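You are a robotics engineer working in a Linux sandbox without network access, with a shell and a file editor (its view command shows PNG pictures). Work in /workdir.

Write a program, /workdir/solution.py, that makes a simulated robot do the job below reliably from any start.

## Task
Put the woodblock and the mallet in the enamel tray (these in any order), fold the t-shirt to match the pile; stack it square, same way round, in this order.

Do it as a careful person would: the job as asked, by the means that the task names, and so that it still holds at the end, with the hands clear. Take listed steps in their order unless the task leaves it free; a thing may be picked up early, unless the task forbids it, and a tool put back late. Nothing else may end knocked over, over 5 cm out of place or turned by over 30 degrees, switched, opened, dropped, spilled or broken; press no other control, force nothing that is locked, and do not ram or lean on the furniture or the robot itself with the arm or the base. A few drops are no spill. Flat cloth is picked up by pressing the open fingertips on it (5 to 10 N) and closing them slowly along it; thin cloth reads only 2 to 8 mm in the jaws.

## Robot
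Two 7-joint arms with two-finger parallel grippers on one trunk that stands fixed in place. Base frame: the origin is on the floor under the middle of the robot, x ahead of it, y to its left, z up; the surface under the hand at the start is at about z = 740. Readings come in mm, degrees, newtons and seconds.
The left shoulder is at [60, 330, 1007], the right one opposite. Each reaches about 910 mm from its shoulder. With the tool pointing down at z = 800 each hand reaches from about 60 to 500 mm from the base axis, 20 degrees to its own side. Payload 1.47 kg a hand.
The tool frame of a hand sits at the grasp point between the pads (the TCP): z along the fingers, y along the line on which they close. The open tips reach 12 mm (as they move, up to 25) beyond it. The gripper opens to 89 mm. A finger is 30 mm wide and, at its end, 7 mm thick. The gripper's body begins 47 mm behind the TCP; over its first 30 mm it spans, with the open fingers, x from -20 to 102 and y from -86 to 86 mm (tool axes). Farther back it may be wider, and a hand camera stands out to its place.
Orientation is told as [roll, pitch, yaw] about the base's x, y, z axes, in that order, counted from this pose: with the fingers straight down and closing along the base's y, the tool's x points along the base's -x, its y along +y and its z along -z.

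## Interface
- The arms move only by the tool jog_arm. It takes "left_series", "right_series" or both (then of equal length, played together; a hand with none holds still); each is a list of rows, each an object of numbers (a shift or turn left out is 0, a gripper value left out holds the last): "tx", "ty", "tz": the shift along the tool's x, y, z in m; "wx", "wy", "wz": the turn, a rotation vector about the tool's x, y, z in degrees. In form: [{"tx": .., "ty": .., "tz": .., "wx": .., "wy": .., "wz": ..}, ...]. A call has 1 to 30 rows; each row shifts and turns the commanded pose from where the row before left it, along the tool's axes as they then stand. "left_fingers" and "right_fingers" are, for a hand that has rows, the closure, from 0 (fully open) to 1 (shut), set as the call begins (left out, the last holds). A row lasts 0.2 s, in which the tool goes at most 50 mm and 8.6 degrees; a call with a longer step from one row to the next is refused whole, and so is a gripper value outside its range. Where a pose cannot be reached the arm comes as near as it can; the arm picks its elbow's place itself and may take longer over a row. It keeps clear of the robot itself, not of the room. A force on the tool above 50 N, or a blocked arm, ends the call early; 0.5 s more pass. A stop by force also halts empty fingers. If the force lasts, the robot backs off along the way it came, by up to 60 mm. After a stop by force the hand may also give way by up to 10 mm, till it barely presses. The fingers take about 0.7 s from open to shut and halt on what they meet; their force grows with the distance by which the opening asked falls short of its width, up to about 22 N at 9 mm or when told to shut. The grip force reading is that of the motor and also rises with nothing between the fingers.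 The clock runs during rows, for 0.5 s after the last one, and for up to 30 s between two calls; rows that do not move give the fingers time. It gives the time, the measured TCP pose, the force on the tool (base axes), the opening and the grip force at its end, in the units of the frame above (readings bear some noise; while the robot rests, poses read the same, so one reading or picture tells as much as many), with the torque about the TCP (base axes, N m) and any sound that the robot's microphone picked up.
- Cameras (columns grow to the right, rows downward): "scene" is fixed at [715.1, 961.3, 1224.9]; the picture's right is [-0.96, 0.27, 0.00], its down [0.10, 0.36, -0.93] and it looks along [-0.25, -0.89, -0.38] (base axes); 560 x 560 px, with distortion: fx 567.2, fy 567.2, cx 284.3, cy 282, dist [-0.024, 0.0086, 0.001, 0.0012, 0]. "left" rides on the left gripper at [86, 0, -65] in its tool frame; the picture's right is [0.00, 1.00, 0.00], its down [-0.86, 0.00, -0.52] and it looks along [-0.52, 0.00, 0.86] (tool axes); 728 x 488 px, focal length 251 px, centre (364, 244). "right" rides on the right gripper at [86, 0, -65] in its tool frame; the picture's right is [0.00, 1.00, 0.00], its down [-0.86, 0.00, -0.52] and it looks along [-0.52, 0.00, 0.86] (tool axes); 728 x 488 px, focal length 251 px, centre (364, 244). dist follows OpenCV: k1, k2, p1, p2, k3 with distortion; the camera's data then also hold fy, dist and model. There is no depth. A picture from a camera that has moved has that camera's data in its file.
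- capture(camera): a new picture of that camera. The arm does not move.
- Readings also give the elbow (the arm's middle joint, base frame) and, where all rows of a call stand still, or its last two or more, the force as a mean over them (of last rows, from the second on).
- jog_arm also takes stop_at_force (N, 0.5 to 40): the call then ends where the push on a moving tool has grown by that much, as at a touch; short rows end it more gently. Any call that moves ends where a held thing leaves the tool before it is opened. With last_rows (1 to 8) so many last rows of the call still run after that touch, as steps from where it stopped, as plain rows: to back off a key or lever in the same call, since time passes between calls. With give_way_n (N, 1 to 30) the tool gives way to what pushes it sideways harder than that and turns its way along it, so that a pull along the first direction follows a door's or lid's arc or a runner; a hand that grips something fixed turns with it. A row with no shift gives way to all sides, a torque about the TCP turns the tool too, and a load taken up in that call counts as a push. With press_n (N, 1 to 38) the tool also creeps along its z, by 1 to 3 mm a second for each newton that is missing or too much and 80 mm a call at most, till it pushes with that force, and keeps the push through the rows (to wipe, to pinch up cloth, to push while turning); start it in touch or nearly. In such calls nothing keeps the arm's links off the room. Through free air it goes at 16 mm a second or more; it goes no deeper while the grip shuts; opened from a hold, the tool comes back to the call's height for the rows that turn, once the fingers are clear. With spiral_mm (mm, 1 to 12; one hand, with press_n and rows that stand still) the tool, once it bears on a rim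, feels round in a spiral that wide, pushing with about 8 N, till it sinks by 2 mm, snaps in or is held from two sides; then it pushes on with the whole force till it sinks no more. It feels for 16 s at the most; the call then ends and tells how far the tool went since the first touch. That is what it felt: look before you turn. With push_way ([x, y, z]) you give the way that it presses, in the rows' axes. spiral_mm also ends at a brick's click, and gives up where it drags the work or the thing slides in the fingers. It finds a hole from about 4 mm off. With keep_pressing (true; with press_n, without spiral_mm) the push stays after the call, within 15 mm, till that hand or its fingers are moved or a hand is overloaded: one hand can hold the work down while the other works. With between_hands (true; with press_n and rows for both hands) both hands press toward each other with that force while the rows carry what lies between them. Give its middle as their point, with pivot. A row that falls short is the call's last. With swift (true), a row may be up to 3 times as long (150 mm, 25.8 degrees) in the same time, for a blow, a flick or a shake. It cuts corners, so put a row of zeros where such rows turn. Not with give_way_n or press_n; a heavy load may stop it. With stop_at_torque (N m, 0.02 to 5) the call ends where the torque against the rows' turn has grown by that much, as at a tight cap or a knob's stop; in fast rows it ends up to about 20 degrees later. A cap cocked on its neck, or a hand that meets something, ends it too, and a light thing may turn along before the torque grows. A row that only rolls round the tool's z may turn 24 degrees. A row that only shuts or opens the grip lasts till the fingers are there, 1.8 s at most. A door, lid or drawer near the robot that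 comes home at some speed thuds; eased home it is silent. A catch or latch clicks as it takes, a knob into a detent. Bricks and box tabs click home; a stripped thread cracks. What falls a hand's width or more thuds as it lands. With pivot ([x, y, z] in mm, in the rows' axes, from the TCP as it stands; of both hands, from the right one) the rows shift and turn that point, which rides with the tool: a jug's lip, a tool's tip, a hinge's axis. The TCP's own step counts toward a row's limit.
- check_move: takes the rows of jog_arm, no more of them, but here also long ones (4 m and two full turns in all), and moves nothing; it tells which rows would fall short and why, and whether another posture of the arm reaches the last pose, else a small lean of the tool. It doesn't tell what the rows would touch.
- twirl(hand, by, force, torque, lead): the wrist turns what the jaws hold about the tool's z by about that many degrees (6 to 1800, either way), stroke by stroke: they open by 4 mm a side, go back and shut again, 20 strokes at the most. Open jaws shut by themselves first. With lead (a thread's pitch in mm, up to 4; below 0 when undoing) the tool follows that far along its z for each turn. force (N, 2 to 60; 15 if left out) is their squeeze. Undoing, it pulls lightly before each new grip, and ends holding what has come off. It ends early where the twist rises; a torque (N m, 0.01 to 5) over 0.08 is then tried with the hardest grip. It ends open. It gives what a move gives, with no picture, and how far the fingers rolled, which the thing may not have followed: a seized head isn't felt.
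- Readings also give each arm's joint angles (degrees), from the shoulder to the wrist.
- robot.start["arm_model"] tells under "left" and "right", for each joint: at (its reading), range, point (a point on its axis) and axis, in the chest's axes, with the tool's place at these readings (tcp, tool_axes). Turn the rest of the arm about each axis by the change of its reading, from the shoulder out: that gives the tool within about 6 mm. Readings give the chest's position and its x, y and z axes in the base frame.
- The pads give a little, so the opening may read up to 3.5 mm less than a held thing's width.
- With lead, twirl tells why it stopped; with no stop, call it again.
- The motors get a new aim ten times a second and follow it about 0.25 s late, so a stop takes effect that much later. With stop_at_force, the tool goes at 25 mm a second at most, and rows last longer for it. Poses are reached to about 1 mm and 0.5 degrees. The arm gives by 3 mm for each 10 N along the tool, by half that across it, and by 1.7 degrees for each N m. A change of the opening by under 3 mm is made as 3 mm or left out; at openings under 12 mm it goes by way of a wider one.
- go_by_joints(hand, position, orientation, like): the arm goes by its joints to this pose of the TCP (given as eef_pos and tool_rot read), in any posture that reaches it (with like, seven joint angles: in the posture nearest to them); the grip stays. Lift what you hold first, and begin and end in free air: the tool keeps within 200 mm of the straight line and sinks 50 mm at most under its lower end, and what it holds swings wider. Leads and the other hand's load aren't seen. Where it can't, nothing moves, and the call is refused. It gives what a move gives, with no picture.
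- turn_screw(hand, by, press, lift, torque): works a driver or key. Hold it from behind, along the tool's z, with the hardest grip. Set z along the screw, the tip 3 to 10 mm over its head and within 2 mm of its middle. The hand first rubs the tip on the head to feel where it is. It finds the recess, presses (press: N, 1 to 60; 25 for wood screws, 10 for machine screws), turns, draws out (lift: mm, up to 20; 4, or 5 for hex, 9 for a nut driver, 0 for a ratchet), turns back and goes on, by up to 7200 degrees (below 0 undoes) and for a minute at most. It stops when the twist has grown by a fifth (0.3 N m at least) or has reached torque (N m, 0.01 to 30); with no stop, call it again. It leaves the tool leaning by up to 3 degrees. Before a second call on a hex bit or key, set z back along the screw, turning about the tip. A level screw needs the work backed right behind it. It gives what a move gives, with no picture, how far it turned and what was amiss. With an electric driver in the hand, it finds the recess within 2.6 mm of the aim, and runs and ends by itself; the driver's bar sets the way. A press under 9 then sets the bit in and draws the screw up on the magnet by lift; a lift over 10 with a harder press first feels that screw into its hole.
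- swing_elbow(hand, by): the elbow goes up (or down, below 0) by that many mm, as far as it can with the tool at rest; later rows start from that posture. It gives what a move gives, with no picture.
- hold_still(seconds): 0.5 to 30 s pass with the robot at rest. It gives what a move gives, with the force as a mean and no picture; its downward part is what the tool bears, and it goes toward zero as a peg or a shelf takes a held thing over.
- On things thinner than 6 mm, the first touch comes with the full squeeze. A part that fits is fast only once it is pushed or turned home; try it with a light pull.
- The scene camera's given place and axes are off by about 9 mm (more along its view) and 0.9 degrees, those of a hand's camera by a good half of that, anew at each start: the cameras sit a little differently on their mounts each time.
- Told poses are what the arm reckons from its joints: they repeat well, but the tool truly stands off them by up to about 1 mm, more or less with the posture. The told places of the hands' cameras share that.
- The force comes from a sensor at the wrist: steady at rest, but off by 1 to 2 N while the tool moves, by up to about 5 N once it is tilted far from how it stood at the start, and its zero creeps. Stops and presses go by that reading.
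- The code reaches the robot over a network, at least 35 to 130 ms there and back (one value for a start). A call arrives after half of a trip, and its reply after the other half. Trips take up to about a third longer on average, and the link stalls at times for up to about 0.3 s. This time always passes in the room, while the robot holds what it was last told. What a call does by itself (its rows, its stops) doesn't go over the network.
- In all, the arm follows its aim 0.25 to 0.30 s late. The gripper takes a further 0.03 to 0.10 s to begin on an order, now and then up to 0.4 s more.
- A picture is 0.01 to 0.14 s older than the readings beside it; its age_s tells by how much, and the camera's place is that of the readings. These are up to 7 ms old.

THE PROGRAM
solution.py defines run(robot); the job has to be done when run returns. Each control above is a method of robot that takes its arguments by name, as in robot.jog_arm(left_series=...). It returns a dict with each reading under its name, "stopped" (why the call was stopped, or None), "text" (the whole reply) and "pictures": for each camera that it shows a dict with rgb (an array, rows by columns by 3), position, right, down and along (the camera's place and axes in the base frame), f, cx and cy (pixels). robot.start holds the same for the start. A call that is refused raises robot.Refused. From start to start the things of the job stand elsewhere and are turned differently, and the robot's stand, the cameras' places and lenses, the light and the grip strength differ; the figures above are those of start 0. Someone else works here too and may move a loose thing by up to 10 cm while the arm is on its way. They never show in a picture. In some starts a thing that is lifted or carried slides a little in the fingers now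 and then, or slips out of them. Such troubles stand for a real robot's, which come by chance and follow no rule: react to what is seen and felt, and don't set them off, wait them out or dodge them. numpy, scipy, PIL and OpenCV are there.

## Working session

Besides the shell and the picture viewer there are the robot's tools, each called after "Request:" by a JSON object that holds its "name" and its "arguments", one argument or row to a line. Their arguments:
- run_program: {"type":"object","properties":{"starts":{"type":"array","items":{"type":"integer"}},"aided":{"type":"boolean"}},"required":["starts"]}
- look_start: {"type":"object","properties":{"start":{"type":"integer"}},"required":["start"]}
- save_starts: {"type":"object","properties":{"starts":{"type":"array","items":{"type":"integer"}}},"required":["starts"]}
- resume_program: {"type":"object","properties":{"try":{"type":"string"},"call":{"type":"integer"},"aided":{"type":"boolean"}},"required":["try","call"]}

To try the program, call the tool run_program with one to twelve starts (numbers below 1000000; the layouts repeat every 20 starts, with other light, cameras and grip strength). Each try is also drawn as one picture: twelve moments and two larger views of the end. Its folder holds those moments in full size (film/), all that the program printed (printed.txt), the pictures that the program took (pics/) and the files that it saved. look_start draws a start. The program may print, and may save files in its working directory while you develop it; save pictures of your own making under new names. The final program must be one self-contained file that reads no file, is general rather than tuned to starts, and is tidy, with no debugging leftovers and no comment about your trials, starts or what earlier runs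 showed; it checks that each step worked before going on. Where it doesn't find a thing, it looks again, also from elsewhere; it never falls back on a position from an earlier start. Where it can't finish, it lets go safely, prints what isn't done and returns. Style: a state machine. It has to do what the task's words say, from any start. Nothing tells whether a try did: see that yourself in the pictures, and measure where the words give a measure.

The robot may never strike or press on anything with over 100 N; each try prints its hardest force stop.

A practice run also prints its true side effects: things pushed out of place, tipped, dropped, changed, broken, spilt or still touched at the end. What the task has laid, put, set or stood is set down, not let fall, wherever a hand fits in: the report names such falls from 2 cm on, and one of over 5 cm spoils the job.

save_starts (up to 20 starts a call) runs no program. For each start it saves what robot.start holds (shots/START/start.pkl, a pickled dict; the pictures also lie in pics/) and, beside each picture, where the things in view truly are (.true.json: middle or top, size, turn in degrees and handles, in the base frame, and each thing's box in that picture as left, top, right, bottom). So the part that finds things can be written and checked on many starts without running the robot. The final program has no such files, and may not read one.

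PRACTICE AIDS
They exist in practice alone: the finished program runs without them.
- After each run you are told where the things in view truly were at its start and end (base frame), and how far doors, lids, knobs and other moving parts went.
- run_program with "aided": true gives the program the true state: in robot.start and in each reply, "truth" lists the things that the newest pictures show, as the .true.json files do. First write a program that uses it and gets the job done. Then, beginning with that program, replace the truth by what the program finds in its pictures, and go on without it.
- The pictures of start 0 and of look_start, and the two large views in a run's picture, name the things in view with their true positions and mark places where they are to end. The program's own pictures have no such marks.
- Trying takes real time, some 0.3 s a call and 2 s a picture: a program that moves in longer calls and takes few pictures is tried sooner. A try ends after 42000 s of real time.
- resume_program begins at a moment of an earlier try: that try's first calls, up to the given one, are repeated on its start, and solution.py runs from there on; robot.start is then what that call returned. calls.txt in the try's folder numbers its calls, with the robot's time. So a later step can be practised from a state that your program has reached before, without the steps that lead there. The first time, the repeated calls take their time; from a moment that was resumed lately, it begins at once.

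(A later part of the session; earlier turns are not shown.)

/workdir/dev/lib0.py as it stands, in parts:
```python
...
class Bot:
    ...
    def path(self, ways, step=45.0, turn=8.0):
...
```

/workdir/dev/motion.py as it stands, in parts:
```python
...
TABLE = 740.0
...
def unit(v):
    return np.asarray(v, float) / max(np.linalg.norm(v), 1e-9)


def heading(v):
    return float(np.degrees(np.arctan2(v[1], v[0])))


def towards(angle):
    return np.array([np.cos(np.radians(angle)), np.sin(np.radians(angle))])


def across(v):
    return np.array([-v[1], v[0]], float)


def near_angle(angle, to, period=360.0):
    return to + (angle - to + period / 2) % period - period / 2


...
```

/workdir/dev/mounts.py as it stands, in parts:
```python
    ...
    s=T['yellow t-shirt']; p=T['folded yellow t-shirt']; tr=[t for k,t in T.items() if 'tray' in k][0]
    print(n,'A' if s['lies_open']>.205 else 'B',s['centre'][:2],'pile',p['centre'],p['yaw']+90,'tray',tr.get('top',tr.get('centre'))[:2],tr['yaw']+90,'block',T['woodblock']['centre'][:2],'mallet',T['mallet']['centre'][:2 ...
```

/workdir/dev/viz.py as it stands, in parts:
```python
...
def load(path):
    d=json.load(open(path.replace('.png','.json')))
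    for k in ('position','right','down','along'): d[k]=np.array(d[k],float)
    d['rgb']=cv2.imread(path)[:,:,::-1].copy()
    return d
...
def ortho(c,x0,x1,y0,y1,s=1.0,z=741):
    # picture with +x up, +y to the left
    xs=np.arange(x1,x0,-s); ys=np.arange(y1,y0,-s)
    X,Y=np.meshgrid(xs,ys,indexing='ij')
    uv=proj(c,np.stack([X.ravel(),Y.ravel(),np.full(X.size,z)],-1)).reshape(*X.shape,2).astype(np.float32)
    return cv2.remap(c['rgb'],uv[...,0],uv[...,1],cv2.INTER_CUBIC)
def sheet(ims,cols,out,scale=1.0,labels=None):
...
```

View /workdir/pics/a.png

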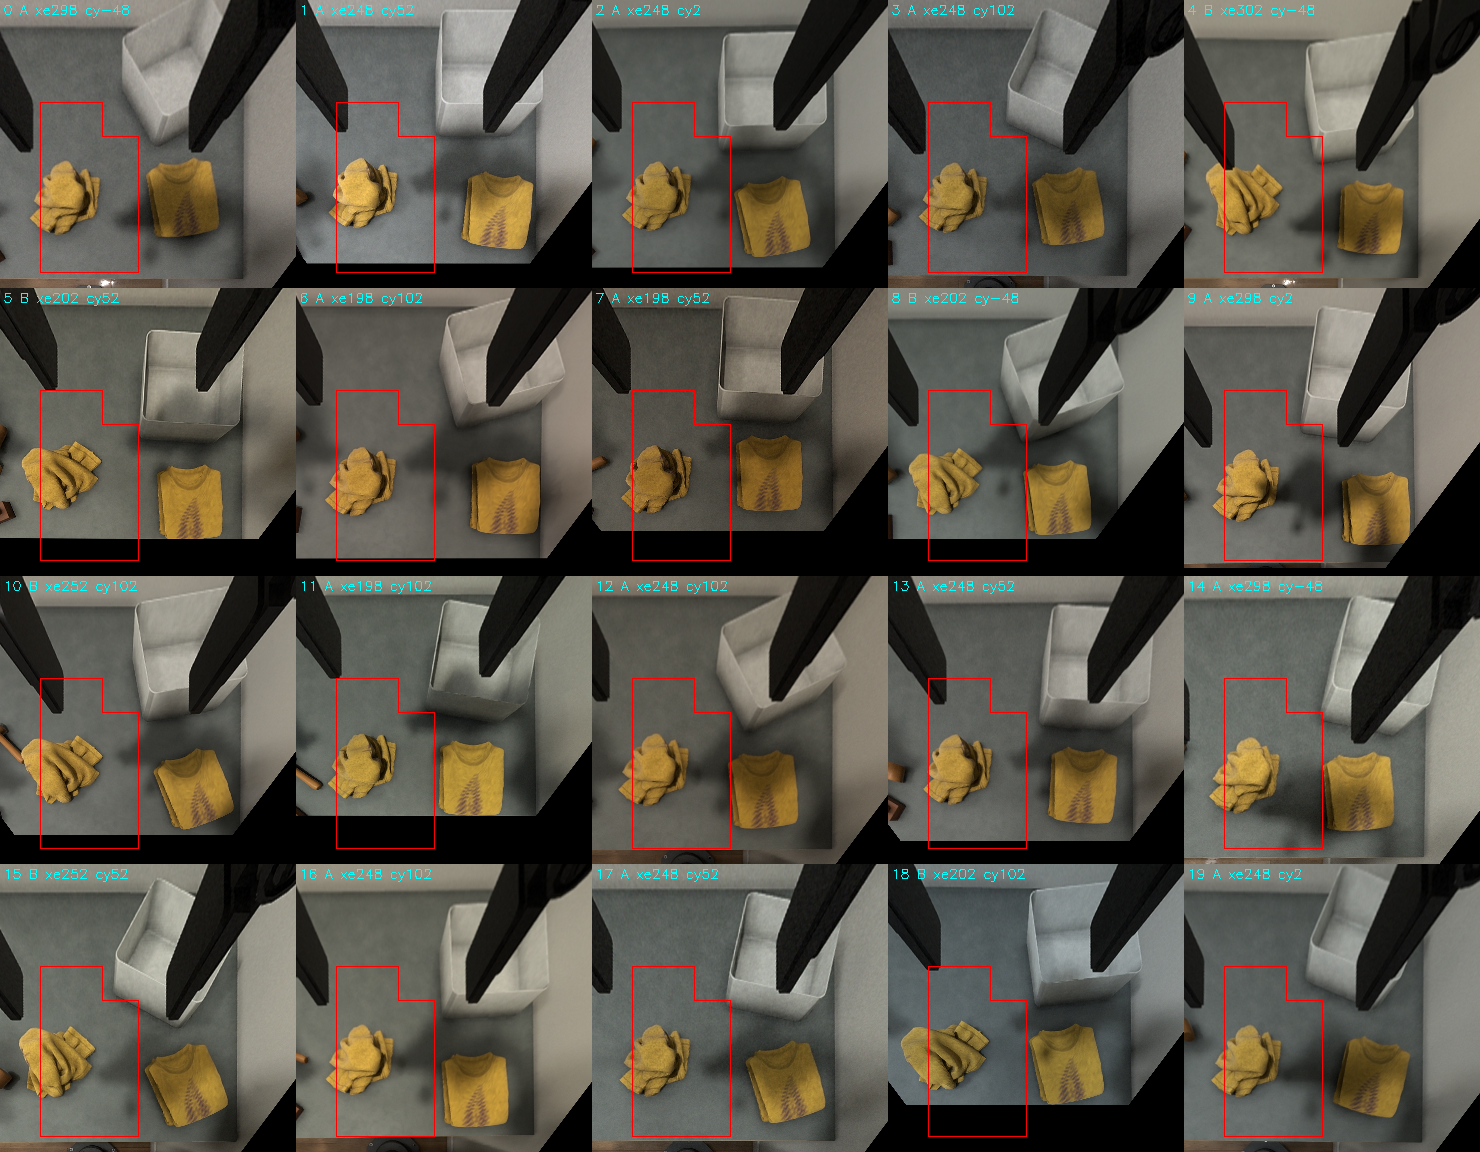

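```bash
cd /workdir; cat > dev/vision.py <<'EOF'


CELL = 2.0
GRID = np.stack(np.meshgrid(np.arange(1000, 100, -CELL), np.arange(860, -760, -CELL), indexing="ij"), -1)
TRAY_SIZE = (240.0, 150.0)
TRAY_RIM = TABLE + 25
PILE_TOP = TABLE + 40
HEM_WIDTH = 315.0


def disc(radius):
    return cv2.getStructuringElement(cv2.MORPH_ELLIPSE, (2 * int(radius / CELL) + 1,) * 2)


def grown(mask, radius):
    return cv2.dilate(mask.astype(np.uint8), disc(radius)) > 0


class Frame:
    """Axes on the table: u runs along `up`, v to the left of it."""

    def __init__(self, origin, up):
        self.origin, self.up = np.asarray(origin, float), unit(up)
        self.left = across(self.up)

    def local(self, points):
        return (points - self.origin) @ self.up, (points - self.origin) @ self.left

    def at(self, u, v):
        return self.origin + u * self.up + v * self.left


class Patch:
    """A connected region of a flattened picture, with its smallest enclosing rectangle."""

    def __init__(self, contour, hidden):
        self.mask = cv2.drawContours(np.zeros(hidden.shape, np.uint8), [contour], -1, 1, -1) > 0
        self.points = GRID[self.mask]
        self.rim = GRID[contour[:, 0, 1], contour[:, 0, 0]]
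        self.area = len(self.points) * CELL ** 2
        self.whole = not (grown(self.mask, 6) & hidden).any()
        centre, sides, angle = cv2.minAreaRect(self.rim.astype(np.float32))
        self.frame = Frame(centre, towards(angle + 90 * (sides[1] > sides[0])))
        self.length, self.width = max(sides) + CELL, min(sides) + CELL
        self.fill = self.area / (self.length * self.width)


class Sight:
    """A hand camera's picture laid flat on a level plane, its colours counted from the table's own."""

    def __init__(self, picture, error, level):
        right, down, along = (np.array(picture[k], float) for k in ("right", "down", "along"))
        self.eye = np.array(picture["position"], float)
        self.eye[:2] -= error[0] * unit(right[:2]) + error[1] * across(unit(right[:2]))
        rays = np.dstack([GRID - self.eye[:2], np.full(GRID.shape[:2], level - self.eye[2])])
        depth = np.maximum(rays @ along, 1e-3)
        x, y = np.clip(rays @ right / depth, -3, 3), np.clip(rays @ down / depth, -3, 3)
        k1, k2 = picture.get("dist", (0, 0))[:2]
        bulge = 1 + k1 * (x * x + y * y) + k2 * (x * x + y * y) ** 2
        col = (picture["cx"] + picture["f"] * x * bulge).astype(np.float32)
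        row = (picture["cy"] + picture.get("fy", picture["f"]) * y * bulge).astype(np.float32)
        rgb = cv2.GaussianBlur(np.asarray(picture["rgb"], np.float32), (0, 0), 0.7)
        inside = (col > 0) & (col < rgb.shape[1] - 1) & (row > 0) & (row < rgb.shape[0] - 1)
        log = np.log(cv2.remap(rgb, col, row, cv2.INTER_LINEAR) + 6)
        red, blue, light = log[..., 0] - log[..., 1], log[..., 2] - log[..., 1], log.max(2)
        table = inside & (blue > -0.38) & (GRID[..., 0] > 320) & (np.linalg.norm(rays[..., :2], axis=2) < 450)
        table &= light > np.median(light[table]) - 0.5
        self.red, self.blue, self.light = (c - np.median(c[table]) for c in (red, blue, light))
        fingers = (y > 0.1) & (self.light < -0.75) & (self.blue > -0.25) & (self.red < 0.15)
        self.hidden = ~inside | grown(~grown(~fingers, 4), 6)
        self.yellow = inside & (self.blue < -0.38) & (-self.blue > 1.65 * self.red)
        self.wood = inside & (self.red > 0.19) & (-self.blue < 1.5 * self.red)

    def patches(self, mask, least):
        mask = cv2.morphologyEx(mask.astype(np.uint8), cv2.MORPH_OPEN, disc(2))
        contours = cv2.findContours(mask, cv2.RETR_EXTERNAL, cv2.CHAIN_APPROX_NONE)[0]
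        return [Patch(c, self.hidden) for c in contours if cv2.contourArea(c) * CELL ** 2 > least]

    def cloths(self, leave_out=None):
        mask = self.yellow | (self.wood & ~grown(~grown(self.yellow, 10), 10))
        return self.patches(mask if leave_out is None else mask & ~leave_out, 8000)

    def printed(self, cloth):
        """The points of a garment that bear its print."""
        return GRID[~grown(~cloth.mask, 4) & ~self.yellow & (self.red > 0.2) & (self.light > -0.6)]


def camera_error(ahead, back):
    """How far a camera's pictures are off, from two taken at one place and facing opposite ways."""
    reach = 16
    a, b = (cv2.GaussianBlur((s.yellow | s.wood).astype(np.float32), (0, 0), 1.5) for s in (ahead, back))
    shared = ~grown(ahead.hidden | back.hidden, reach * CELL) & (GRID[..., 0] > 240)
    inner = np.s_[reach:-reach, reach:-reach]
    misfit = cv2.matchTemplate(a, b[inner], cv2.TM_SQDIFF, mask=shared[inner].astype(np.float32))
    cell = np.array(np.unravel_index(np.argmin(misfit), misfit.shape))
    if np.abs(cell - reach).max() == reach:
        return None
    dx, dy = (reach - cell) * CELL / 2
    return np.array([dy, -dx])


def near_edge(sights):
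    """The x of the table's near edge: where the plain top first gives way to floor or stand."""
    ends = []
    for s in sights:
        band = np.abs(GRID[0, :, 1] - s.eye[1]) < 130
        rows = GRID[:, 0, 0] < 380
        red, light = (cv2.blur(c, (9, 1))[rows][:, band] for c in (s.red, s.light))
        step = np.abs(light[2:] - light[:-2]) + 2 * np.abs(red[2:] - red[:-2])
        ends.append(np.percentile(step, 30, axis=1))
    step = np.mean(ends, 0)
    return float(GRID[rows, 0, 0][1:-1][np.argmax(step > 0.12)]) if step.max() > 0.12 else None


def find_tray(sight):
    """The tray's frame, from its bright rim in a picture laid flat at the rim's height."""
    ridge = np.clip(sight.light - cv2.medianBlur(sight.light, 5), 0, 0.25) * ~sight.hidden
    ridge = cv2.GaussianBlur(cv2.dilate(ridge, disc(2)), (0, 0), 1.0)
    size = 2 * max(ridge.shape) // 2 + 200
    long, short = (int(round(s / 2 / CELL)) for s in TRAY_SIZE)
    best = (0.0, None)
    for angle in np.arange(-90, 90, 2.0):
        turn = cv2.getRotationMatrix2D((ridge.shape[1] / 2, ridge.shape[0] / 2), -angle, 1)
        turn[:, 2] += (size - np.array(ridge.shape[::-1])) / 2
        turned = cv2.warpAffine(ridge, turn, (size, size))
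        sides, ends = cv2.blur(turned, (1, 2 * long - 12)), cv2.blur(turned, (2 * short - 12, 1))
        four = [np.roll(sides, s * short, 1) for s in (1, -1)] + [np.roll(ends, s * long, 0) for s in (1, -1)]
        _, score, _, cell = cv2.minMaxLoc(np.minimum.reduce(four) + sum(four) / 8)
        if score > best[0]:
            col, row = cv2.invertAffineTransform(turn) @ (*cell, 1)
            best = (score, Frame(GRID[0, 0] - CELL * np.array([row, col]), towards(angle)))
    find_tray.score = best[0]  #DEV
    return best[1] if best[0] > 0.08 else None


def find_tool(sight, name, edge):
    """The woodblock's or mallet's frame; the mallet's points to its head."""
    on_table = (GRID[..., 0] > edge + 4) & ~grown(np.any([c.mask for c in sight.cloths()], 0) & ~sight.hidden, 3)
    slope = -sight.blue / np.maximum(sight.red, 0.01)
    tint, length, width = (slope < 0.7, 80, 54) if name == "woodblock" else (slope > 0.8, 154, 50)
    found = [p for p in sight.patches(sight.wood & tint & on_table, 2000)
             if p.whole and -12 < p.length - length < 30 and -12 < p.width - width < 30]
    if not found:
        return None
    tool = min(found, key=lambda p: abs(p.length - length) + abs(p.width - width))
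    if name == "mallet":
        frame = tool.frame
        for _ in range(2):
            u, v = frame.local(tool.points)
            if u.mean() < (u.min() + u.max()) / 2:
                frame, u, v = Frame(frame.origin, -frame.up), -u, -v
            shaft = (u > u.min() + 10) & (u < u.max() - 58)
            slant, offset = np.polyfit(u[shaft], v[shaft], 1)
            middle = (u.min() + u.max()) / 2
            frame = Frame(frame.at(middle, offset + slant * middle), frame.up + slant * frame.left)
        tool.frame = frame
    return tool


def find_hem(cloth):
    """A straight edge as wide as the shirt with square corners: its frame (up into the shirt) and width."""
    hull = cv2.approxPolyDP(cv2.convexHull(cloth.rim.astype(np.float32)), 4, True)[:, 0]
    best = (0.0, None, None)
    for i, a in enumerate(hull):
        for b in hull[:i]:
            width = np.linalg.norm(a - b)
            if not 0.82 < width / HEM_WIDTH < 1.12:
                continue
            up = across(a - b) * np.sign(across(a - b) @ (cloth.frame.origin - a))
            u, v = Frame((a + b) / 2, up).local(cloth.points)
            strip = u < 110
            within = np.sum(strip & (u > -2) & (np.abs(v) < width / 2 + 2))
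            match = within / (strip.sum() - within + 112 * (width + 4) / CELL ** 2)
            if match > best[0]:
                best = (match, Frame((a + b) / 2, up), width)
    find_hem.score = best[0]  #DEV
    if best[0] < 0.84:
        return None
    a, b = (hem_corner(cloth, best[1], side) for side in (1, -1))
    return Frame((a + b) / 2, -across(a - b)), float(np.linalg.norm(a - b))


def hem_corner(cloth, frame, side):
    u, v = frame.local(cloth.rim)
    out = np.where(u < u.min() + 70, side * v - u, -np.inf)
    return cloth.rim[out > out.max() - 2].mean(0)


def collar_middle(cloth, frame):
    """Midway between the two tips of the collar, or None if they do not show."""
    u, v = frame.local(cloth.rim)
    tips = []
    for side in (1, -1):
        height = np.where(np.abs(side * v - 60) < 50, u + 0.12 * side * v, -np.inf)
        tips.append(cloth.rim[height > height.max() - 1.5].mean(0))
    return (tips[0] + tips[1]) / 2 if 85 < np.linalg.norm(tips[0] - tips[1]) < 140 else None


def outermost(cloth, frame, side, depth):
    """The middle of a sleeve's outer end, and how far out that end lies."""
    u, v = frame.local(cloth.points)
    out = np.where(u > 170, side * v, -np.inf)
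    return u[out > out.max() - depth].mean(), out.max()


def far_tips(points):
    """The two points of a footprint that lie farthest apart, the left one first."""
    hull = cv2.convexHull(points.astype(np.float32))[:, 0]
    gaps = np.linalg.norm(hull[:, None] - hull, axis=2)
    return sorted(hull[list(np.unravel_index(gaps.argmax(), gaps.shape))], key=lambda p: -p[1])
EOF
cat > dev/lab.py <<'EOF'
import sys,glob,json,time,numpy as np,cv2
sys.path.insert(0,'/workdir/dev')
from viz import *
exec(open('/workdir/dev/motion.py').read()); exec(open('/workdir/dev/vision.py').read())
def truth(n):
    T={}
    for c in ('scene','right','left'):
        for t in json.load(open(f'/workdir/shots/{n%20}/pics/000_{c}.true.json'))['things']:
            k=t['name']
            if 'folded' in k: k='pile' if t['centre'][2]>760 else 'pile0'
            T[k]=t
    return T
def px(p): return (int(round((GRID[0,0,1]-p[1])/CELL)),int(round((GRID[0,0,0]-p[0])/CELL)))
def flat(c,z=744): return np.ascontiguousarray(ortho(c,100,1000,-760,860,2,z))
EOF
cat > dev/t1.py <<'EOF'
exec(open('/workdir/dev/lab.py').read())
for n in (0,1,3,4,5,6,8,9,10,12,15,18):
    T=truth(n); c=load(f'runs/004_start{n}/pics/002_left.png'); t0=time.time()
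    s=Sight(c,(0,0),TRAY_RIM); t1=time.time(); f=find_tray(s); t2=time.time()
    tt=T['tray']; o=f"{n} t{t1-t0:.2f} {t2-t1:.2f} tray {find_tray.score:.2f} {np.round(f.origin-tt['top'][:2])} {near_angle(heading(f.up)-tt['yaw']-90,0,180):.0f}"
    xe=near_edge([Sight(load(f'runs/004_start{n}/pics/{k}.png'),(0,0),740) for k in ('002_left','003_right')])
    o+=f" xe {xe}"
    s=Sight(c,(0,0),760)
    for name in ('woodblock','mallet'):
        t=find_tool(s,name,xe); tt=T[name]
        o+=f" | {name[0]} {np.round(t.frame.origin-tt['centre'][:2])} {near_angle(heading(t.frame.up)-tt['yaw']-90,0,180 if name[0]=='w' else 360):.0f} {t.length:.0f}x{t.width:.0f}" if t else ' | none'
    P=sorted(glob.glob(f'runs/004_start{n}/pics/0[012]*_left.png'))
    for name,p in (('woodblock',P[2]),('mallet',P[4])):
        t=find_tool(Sight(load(p),(0,0),760),name,xe); tt=T[name]
        o+=f" | hov {np.round(t.frame.origin-tt['centre'][:2])} {near_angle(heading(t.frame.up)-tt['yaw']-90,0,180 if name[0]=='w' else 360):.0f} {t.length:.0f}x{t.width:.0f}" if t else ' | none'
    find_tray(Sight(load(f'runs/004_start{n}/pics/003_right.png'),(0,0),TRAY_RIM)); o+=f' notray {find_tray.score:.2f}'
    print(o)
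EOF
python3 dev/t1.py
```

```text
0 t0.14 1.44 tray 0.08 [-4.  9.] 0 xe 302.0 | w [-4.  6.] 1 84x56 | none | hov [-2.  3.] -1 92x58 | hov [1. 4.] 0 160x58 notray 0.04Traceback (most recent call last):
  File "/workdir/dev/t1.py", line 5, in <module>
    tt=T['tray']; o=f"{n} t{t1-t0:.2f} {t2-t1:.2f} tray {find_tray.score:.2f} {np.round(f.origin-tt['top'][:2])} {near_angle(heading(f.up)-tt['yaw']-90,0,180):.0f}"
                                                                                        ^^^^^^^^
AttributeError: 'NoneType' object has no attribute 'origin'
```

```bash
cd /workdir; python3 - <<'EOF'
import re
s=open('dev/vision.py').read()
s=s.replace("ridge = np.clip(sight.light - cv2.medianBlur(sight.light, 5), 0, 0.25) * ~sight.hidden","ridge = np.clip(cv2.morphologyEx(sight.light, cv2.MORPH_TOPHAT, disc(8)), 0, 0.3) * ~sight.hidden")
open('dev/vision.py','w').write(s)
EOF
cat > dev/t2.py <<'EOF'
exec(open('/workdir/dev/lab.py').read())
ims=[]
for n,k in ((0,'002_left'),(1,'002_left'),(18,'002_left'),(0,'003_right'),(9,'003_right'),(0,'016_left')):
    c=load(f'runs/004_start{n}/pics/{k}.png'); s=Sight(c,(0,0),760)
    im=flat(c,760); im[s.hidden]=(0,0,120); im[s.yellow]=(255,255,0); im[s.wood]=(255,0,0)
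    r=np.clip(cv2.morphologyEx(s.light, cv2.MORPH_TOPHAT, disc(8)), 0, 0.3) * ~s.hidden
    im[...,1]=np.maximum(im[...,1],(r*850).astype(np.uint8))
    ims.append(im)
sheet(ims,2,'pics/a.png')
EOF
python3 dev/t2.py
```

```text
(no output)
```

View /workdir/pics/a.png

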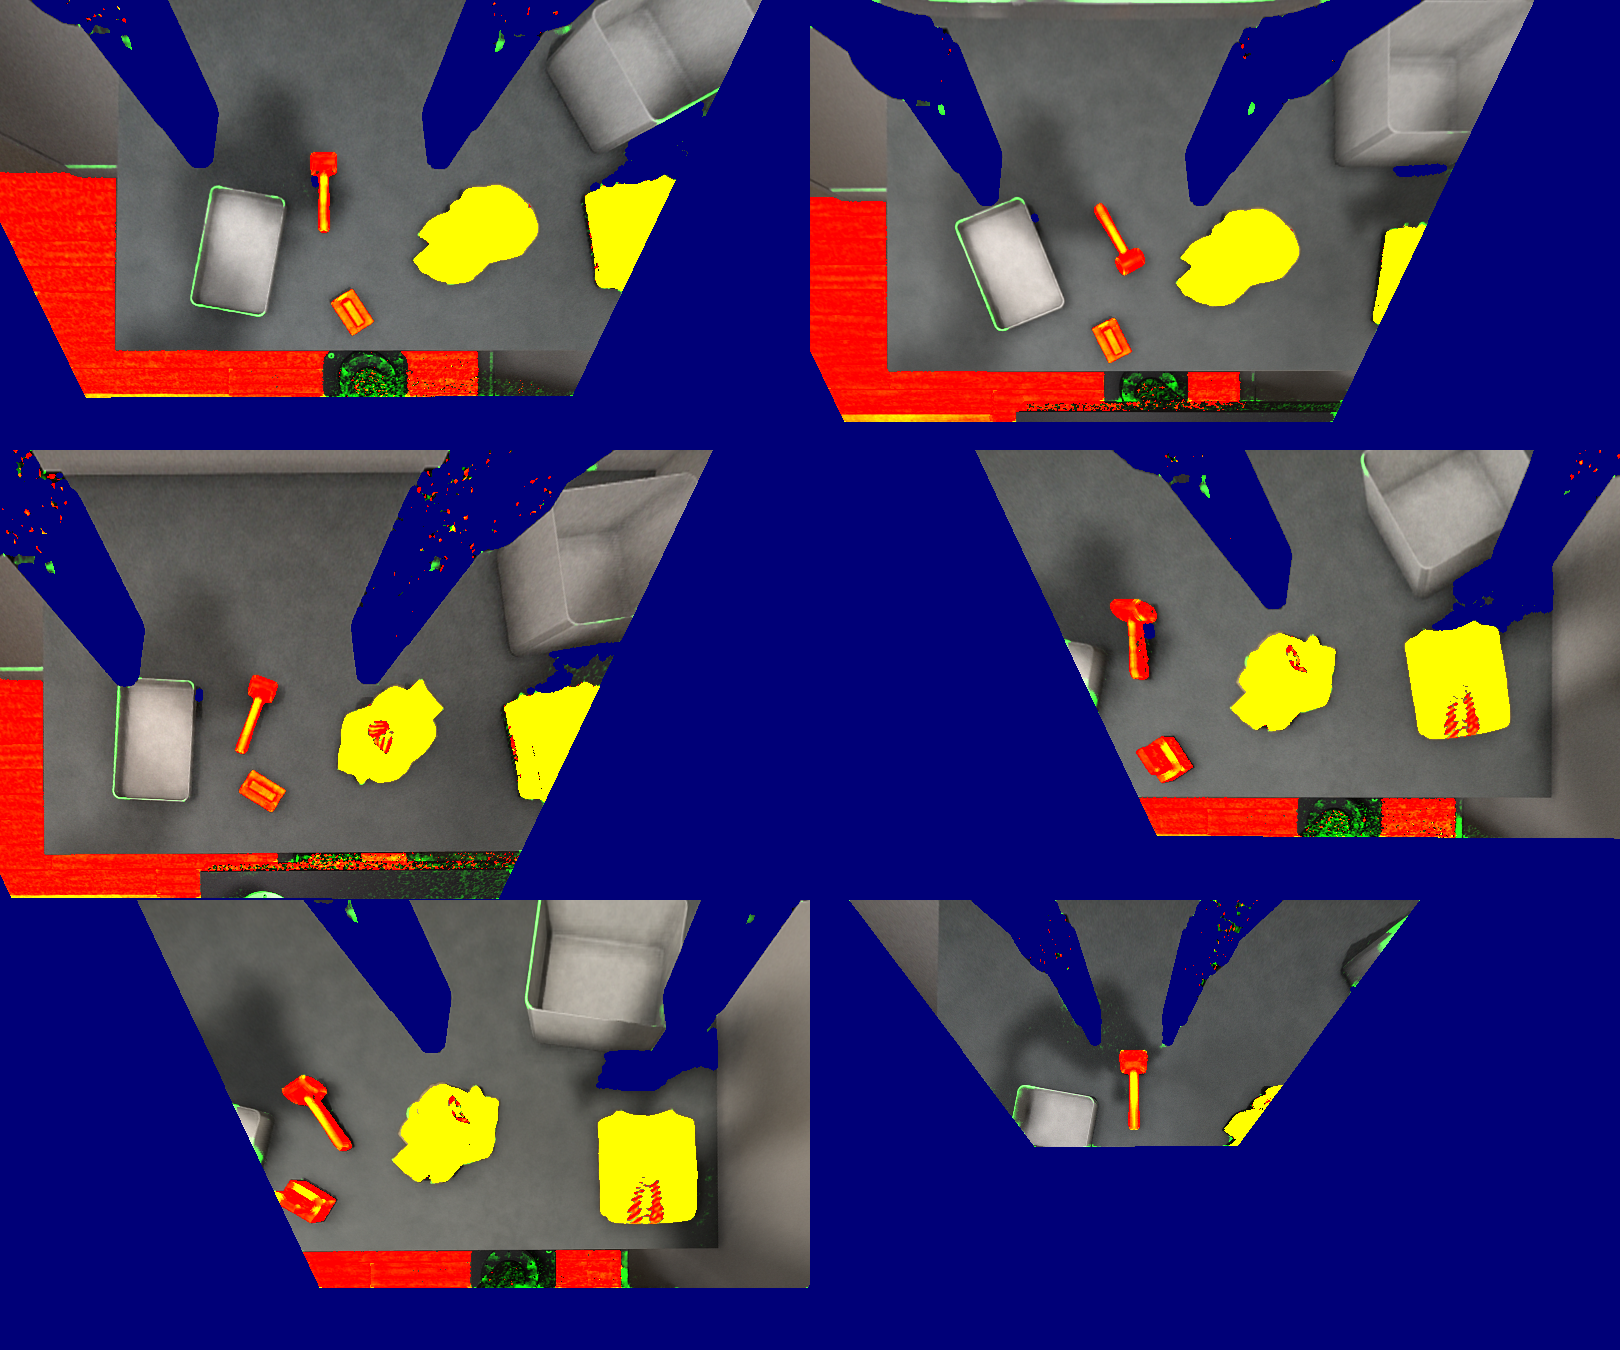

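```bash
cd /workdir; cat > dev/t2.py <<'EOF'
exec(open('/workdir/dev/lab.py').read())
acc=np.zeros((488,728))
for n in range(20):
    for h in ('left','right'):
        im=cv2.imread(f'shots/{n}/pics/000_{h}.png').max(2).astype(float); acc+=im<0.4*np.median(im)
im=np.dstack([np.clip(acc*25,0,255).astype(np.uint8)]*3)
y,x=np.mgrid[:488,:728]; x=(x-364)/250.8; y=(y-244)/250.8
zone=(y>0.1)&(np.abs(x)>0.33)&(np.abs(x)<0.62+y)|(y>0.8)
im[...,0][zone]=np.maximum(im[...,0][zone],90)
sheet([im],1,'pics/a.png')
EOF
python3 dev/t2.py
python3 - <<'EOF'
s=open('/workdir/dev/vision.py').read()
a=s.index('def find_tray'); b=s.index('def find_tool')
s=s[:a]+'''def find_tray(sight):
    """The tray's frame, from the outer edge of its bright rim in a picture laid flat at the rim's height."""
    light = np.where(sight.hidden, np.nan, sight.light)
    size = max(light.shape) + 150
    long, short = (int(round(s / 2 / CELL)) for s in TRAY_SIZE)
    best = (0.0, None)
    for angle in np.arange(-90, 90, 2.0):
        turn = cv2.getRotationMatrix2D((light.shape[1] / 2, light.shape[0] / 2), -angle, 1)
        turn[:, 2] += (size - np.array(light.shape[::-1])) / 2
        turned = cv2.warpAffine(light, turn, (size, size), borderValue=np.nan)
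        four = []
        for axis, half, span in ((1, short, (1, 2 * long - 12)), (0, long, (2 * short - 12, 1))):
            rise = np.nan_to_num(np.roll(turned, -2, axis) - np.roll(turned, 2, axis))
            four += [np.roll(cv2.blur(np.clip(s * rise, 0, 0.3), span), s * half, axis) for s in (1, -1)]
        _, score, _, cell = cv2.minMaxLoc(np.minimum.reduce(four) + sum(four) / 8)
        if score > best[0]:
            col, row = cv2.invertAffineTransform(turn) @ (*cell, 1)
            best = (score, Frame(GRID[0, 0] - CELL * np.array([row, col]), towards(angle)))
    find_tray.score = best[0]  #DEV
    return best[1] if best[0] > 0.08 else None


'''+s[b:]
s=s.replace("fingers = (y > 0.1) & (self.light < -0.75) & (self.blue > -0.25) & (self.red < 0.15)","fingers = (y > 0.1) & (np.abs(np.abs(x) - 0.48 - y / 2) < 0.15 + y / 2) & (self.light < -0.7)")
s=s.replace("self.hidden = ~inside | grown(~grown(~fingers, 4), 6)","self.hidden = ~inside | (y > 0.8) | grown(~grown(~fingers, 8), 10)")
s=s.replace("self.yellow = inside &","self.yellow = ~self.hidden &").replace("self.wood = inside &","self.wood = ~self.hidden &")
open('/workdir/dev/vision.py','w').write(s)
EOF
python3 dev/t1.py
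```

```text
0 t0.13 2.51 tray 0.42 [-4.  9.] 0 xe 302.0 | w [-4.  6.] 1 84x56 | m [-4.  4.] -0 162x54 | hov [-2.  3.] -1 92x58 | hov [1. 4.] 0 160x58 notray 0.13
1 t0.06 2.39 tray 0.41 [-4. -9.] 0 xe 256.0 | w [ 3. -3.] -0 82x55 | m [-3. -3.] 2 153x59 | hov [ 1. -4.] -0 87x55 | hov [-2. -6.] 2 149x54 notray 0.15
3 t0.06 2.44 tray 0.44 [-3. -5.] 0 xe 252.0 | w [-2. -4.] -0 82x57 | m [-2. -4.] 1 155x60 | hov [-1. -3.] -2 84x58 | hov [ 2. -2.] 0 155x57 notray 0.13
4 t0.06 2.46 tray 0.43 [-6.  5.] 1 xe 310.0 | w [-5.  2.] -0 83x58 | m [-5.  1.] -0 158x57 | none | hov [ 0. -2.] -0 163x58 notray 0.19
5 t0.07 2.45 tray 0.45 [-3. -4.] -1 xe 212.0 | w [-2. -3.] -1 83x57 | m [-3. -4.] -0 157x56 | hov [2. 2.] -1 85x56 | hov [-0.  2.] -1 159x56 notray 0.17
6 t0.07 2.48 tray 0.45 [-5. -0.] -1 xe 200.0 | w [-3.  2.] -0 82x57 | m [-5. -1.] -0 163x60 | none | hov [ 2. -4.] -1 155x56 notray 0.15
8 t0.05 2.33 tray 0.45 [ 6. -4.] 0 xe 208.0 | w [ 5. -4.] -1 82x56 | m [ 4. -4.] 2 157x64 | none | hov [5. 3.] 0 156x57 notray 0.16
9 t0.05 2.30 tray 0.44 [-8. -4.] 0 xe 298.0 | w [-6. -4.] 0 84x57 | m [-6. -3.] -0 158x61 | hov [ 1. -2.] -1 92x58 | hov [ 1. -2.] 0 162x58 notray 0.16
10 t0.06 2.27 tray 0.45 [-4. -4.] 0 xe 254.0 | w [ 1. -5.] 0 82x56 | m [1. 0.] -1 160x66 | hov [ 3. -0.] 0 89x55 | hov [ 3. -1.] 0 158x56 notray 0.15
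12 t0.10 2.41 tray 0.39 [-8. 12.] 1 xe 256.0 | w [-10.   8.] -0 83x57 | m [-9.  7.] 1 158x60 | hov [-10.  -4.] -1 90x58 | hov [-10.   3.] 1 158x58 notray 0.15
15 t0.06 2.31 tray 0.28 [ 6. 13.] 0 xe 252.0 | w [-2.  2.] -0 85x59 | m [2. 2.] 2 160x63 | hov [-5.  5.] -0 94x61 | hov [2. 3.] 1 166x61 notray 0.15
18 t0.05 2.34 tray 0.36 [-9.  4.] -1 xe 192.0 | w [-9.  2.] -0 84x57 | m [-9.  2.] 1 161x57 | hov [-6. -6.] -0 90x57 | hov [ 9. -6.] 1 155x57 notray 0.15
```

View /workdir/pics/a.png

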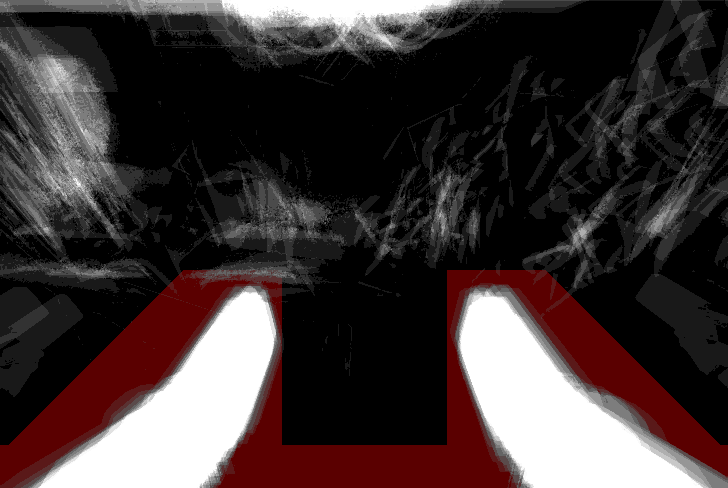

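```bash
cd /workdir; cat > dev/t2.py <<'EOF'
exec(open('/workdir/dev/lab.py').read())
ims=[]
for n in (15,18,12,1):
    c=load(f'runs/004_start{n}/pics/002_left.png'); s=Sight(c,(0,0),TRAY_RIM); f=find_tray(s)
    o=f.origin; im=ortho(c,o[0]-180,o[0]+180,o[1]-150,o[1]+150,0.75,TRAY_RIM)
    Q=np.array([f.at(a*120,b*75) for a,b in ((1,1),(1,-1),(-1,-1),(-1,1))])
    cv2.polylines(im,[np.stack([(o[1]+150-Q[:,1])/0.75,(o[0]+180-Q[:,0])/0.75],1).astype(np.int32)],True,(255,0,0),1)
    ims.append(im)
sheet(ims,4,'pics/b.png')
ims=[];lab=[]
for n in (0,1,3,4,5,6,8,9,10,12,15,18):
    T=truth(n); P=sorted(glob.glob(f'runs/004_start{n}/pics/*_left.png'))[-5:-3]
    for p in P:
        c=load(p); s=Sight(c,(0,0),744); im=flat(c)
        C=s.cloths()
        if not C: continue
        cl=max(C,key=lambda c:c.area*(c.frame.origin[1]>-250)); h=find_hem(cl); t=f'{n} {find_hem.score:.2f} A{cl.area/1000:.0f} p{len(s.printed(cl))*4} {cl.whole:d}'
        if h:
            f,w=h; u,v=f.local(cl.rim); t+=f' w{w:.0f} L{u.max():.0f}'
            cv2.line(im,px(f.at(0,w/2)),px(f.at(0,-w/2)),(255,0,0),1)
            m=collar_middle(cl,f)
            if m is not None: cv2.circle(im,px(m),3,(0,0,255),-1)
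            for sd in (1,-1):
                uu,vv=outermost(cl,f,sd,22); cv2.circle(im,px(f.at(uu,sd*(vv-22))),3,(255,0,255),-1)
        y=px((0,c['position'][1]-125))[0]
        ims.append(im[80:420,max(0,y-130):y+130]); lab.append(t)
sheet(ims,6,'pics/a.png',labels=lab)
EOF
python3 dev/t2.py
```

```text
<string>:204: RuntimeWarning: Mean of empty slice.
numpy/_core/_methods.py:144: RuntimeWarning: invalid value encountered in scalar divide
  ret = ret.dtype.type(ret / rcount)
Traceback (most recent call last):
  File "/workdir/dev/t2.py", line 24, in <module>
    uu,vv=outermost(cl,f,sd,22); cv2.circle(im,px(f.at(uu,sd*(vv-22))),3,(255,0,255),-1)
                                               ~~^^^^^^^^^^^^^^^^^^^^^
  File "<string>", line 13, in px
ValueError: cannot convert float NaN to integer
```

View /workdir/pics/a.png

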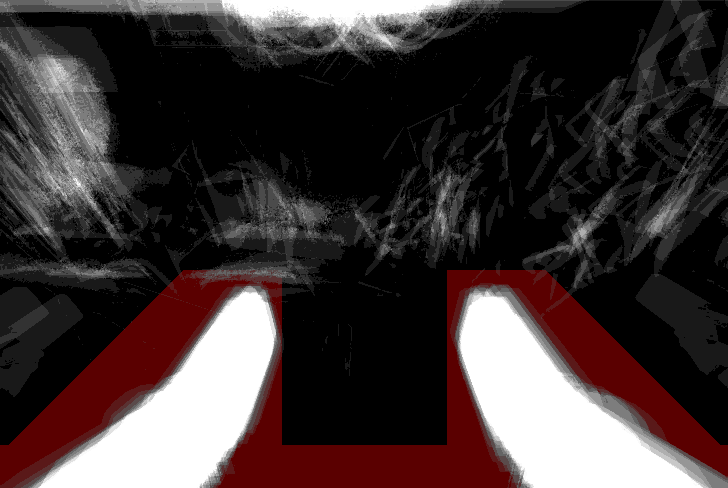

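View /workdir/pics/b.png

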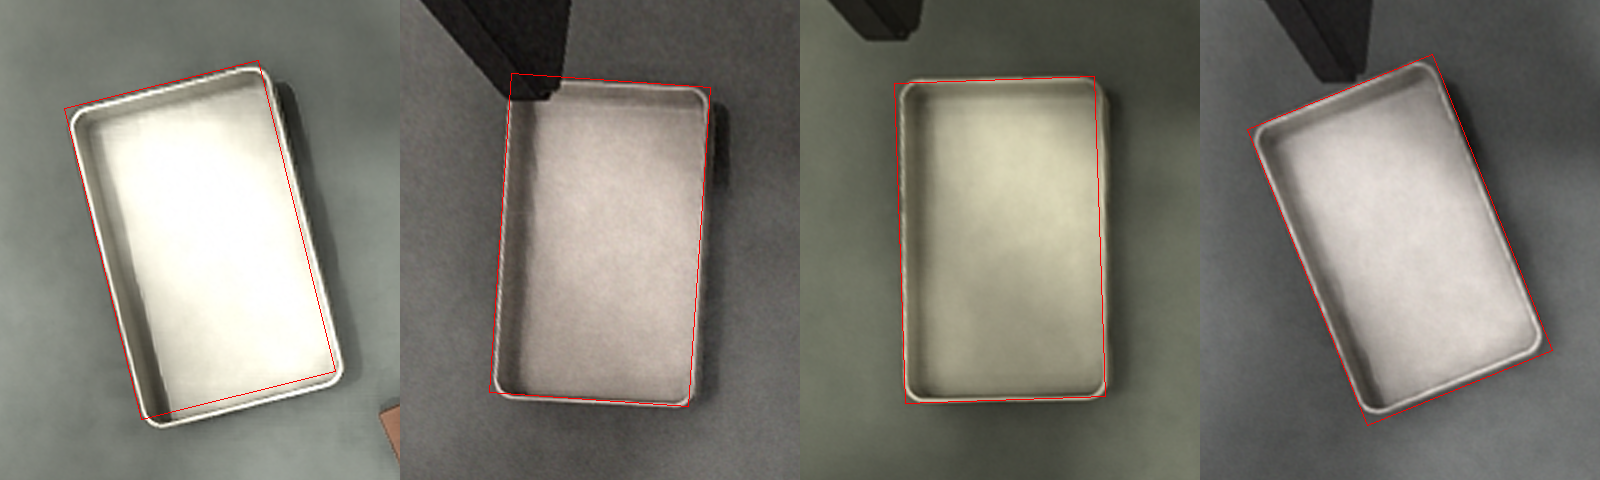

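```bash
cd /workdir; python3 - <<'EOF'
exec(open('/workdir/dev/lab.py').read())
import pickle
for n in range(20):
    T=truth(n); o=[n]+[T[k]['size'] for k in ('tray','enamel tray','woodblock','mallet','pile') if k in T]
    s=pickle.load(open(f'shots/{n}/start.pkl','rb'))
    for h in ('left','right'):
        im=s['pictures'][h]['rgb'].max(2).astype(float); d=im<0.4*np.median(im)
        row=d[345]; L=np.where(row[:364])[0].max(); R=364+np.where(row[364:])[0].min()
        o+=[h[0],int(R-L),int((R+L)//2-364)]
    print(*o)
EOF
sed -i 's/out = np.where(u > 170, side \* v, -np.inf)/out = side * v - 1000 * (u < 170)/' dev/vision.py; python3 dev/t2.py
```

```text
0 [144.0, 234.0] [150.0, 240.0, 25.0] [54.0, 80.0, 50.0] [50.0, 154.0, 40.0] [189.0, 229.0, 21.0] l 198 8 r 197 7
1 [144.0, 234.0] [54.0, 80.0, 50.0] [50.0, 154.0, 40.0] [189.0, 229.0, 21.0] l 190 -5 r 212 4
2 [144.0, 234.0] [150.0, 240.0, 25.0] [54.0, 80.0, 50.0] [50.0, 154.0, 40.0] [189.0, 229.0, 21.0] l 191 1 r 213 0
3 [144.0, 234.0] [150.0, 240.0, 25.0] [54.0, 80.0, 50.0] [50.0, 154.0, 40.0] [189.0, 229.0, 21.0] l 194 -4 r 199 5
4 [144.0, 234.0] [150.0, 240.0, 25.0] [54.0, 80.0, 50.0] [50.0, 154.0, 40.0] [189.0, 229.0, 21.0] l 203 5 r 184 4
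5 [144.0, 234.0] [150.0, 240.0, 25.0] [54.0, 80.0, 50.0] [50.0, 154.0, 40.0] [189.0, 229.0, 21.0] l 192 -5 r 185 1
6 [144.0, 234.0] [150.0, 240.0, 25.0] [54.0, 80.0, 50.0] [50.0, 154.0, 40.0] [189.0, 229.0, 21.0] l 194 3 r 206 2
7 [144.0, 234.0] [150.0, 240.0, 25.0] [54.0, 80.0, 50.0] [50.0, 154.0, 40.0] [189.0, 229.0, 21.0] l 194 4 r 234 10
8 [144.0, 234.0] [150.0, 240.0, 25.0] [54.0, 80.0, 50.0] [50.0, 154.0, 40.0] [189.0, 229.0, 21.0] l 196 -3 r 205 10
9 [144.0, 234.0] [150.0, 240.0, 25.0] [54.0, 80.0, 50.0] [50.0, 154.0, 40.0] [189.0, 229.0, 21.0] l 201 -4 r 207 6
10 [144.0, 234.0] [150.0, 240.0, 25.0] [54.0, 80.0, 50.0] [50.0, 154.0, 40.0] [189.0, 229.0, 21.0] l 199 -2 r 201 -5
11 [144.0, 234.0] [150.0, 240.0, 25.0] [54.0, 80.0, 50.0] [50.0, 154.0, 40.0] [189.0, 229.0, 21.0] l 207 -5 r 195 3
12 [144.0, 234.0] [150.0, 240.0, 25.0] [54.0, 80.0, 50.0] [50.0, 154.0, 40.0] [189.0, 229.0, 21.0] l 210 14 r 200 6
13 [144.0, 234.0] [150.0, 240.0, 25.0] [54.0, 80.0, 50.0] [50.0, 154.0, 40.0] [189.0, 229.0, 21.0] l 212 -1 r 216 -4
14 [144.0, 234.0] [150.0, 240.0, 25.0] [54.0, 80.0, 50.0] [50.0, 154.0, 40.0] l 213 6 r 203 -8
15 [144.0, 234.0] [54.0, 80.0, 50.0] [50.0, 154.0, 40.0] [189.0, 229.0, 21.0] l 230 6 r 199 14
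16 [144.0, 234.0] [150.0, 240.0, 25.0] [54.0, 80.0, 50.0] [50.0, 154.0, 40.0] [189.0, 229.0, 21.0] l 182 10 r 184 2
17 [144.0, 234.0] [150.0, 240.0, 25.0] [54.0, 80.0, 50.0] [50.0, 154.0, 40.0] [189.0, 229.0, 21.0] l 210 -3 r 189 11
18 [144.0, 234.0] [150.0, 240.0, 25.0] [54.0, 80.0, 50.0] [50.0, 154.0, 40.0] [189.0, 229.0, 21.0] l 210 7 r 236 2
19 [144.0, 234.0] [150.0, 240.0, 25.0] [54.0, 80.0, 50.0] [50.0, 154.0, 40.0] [189.0, 229.0, 21.0] l 194 4 r 193 3
```

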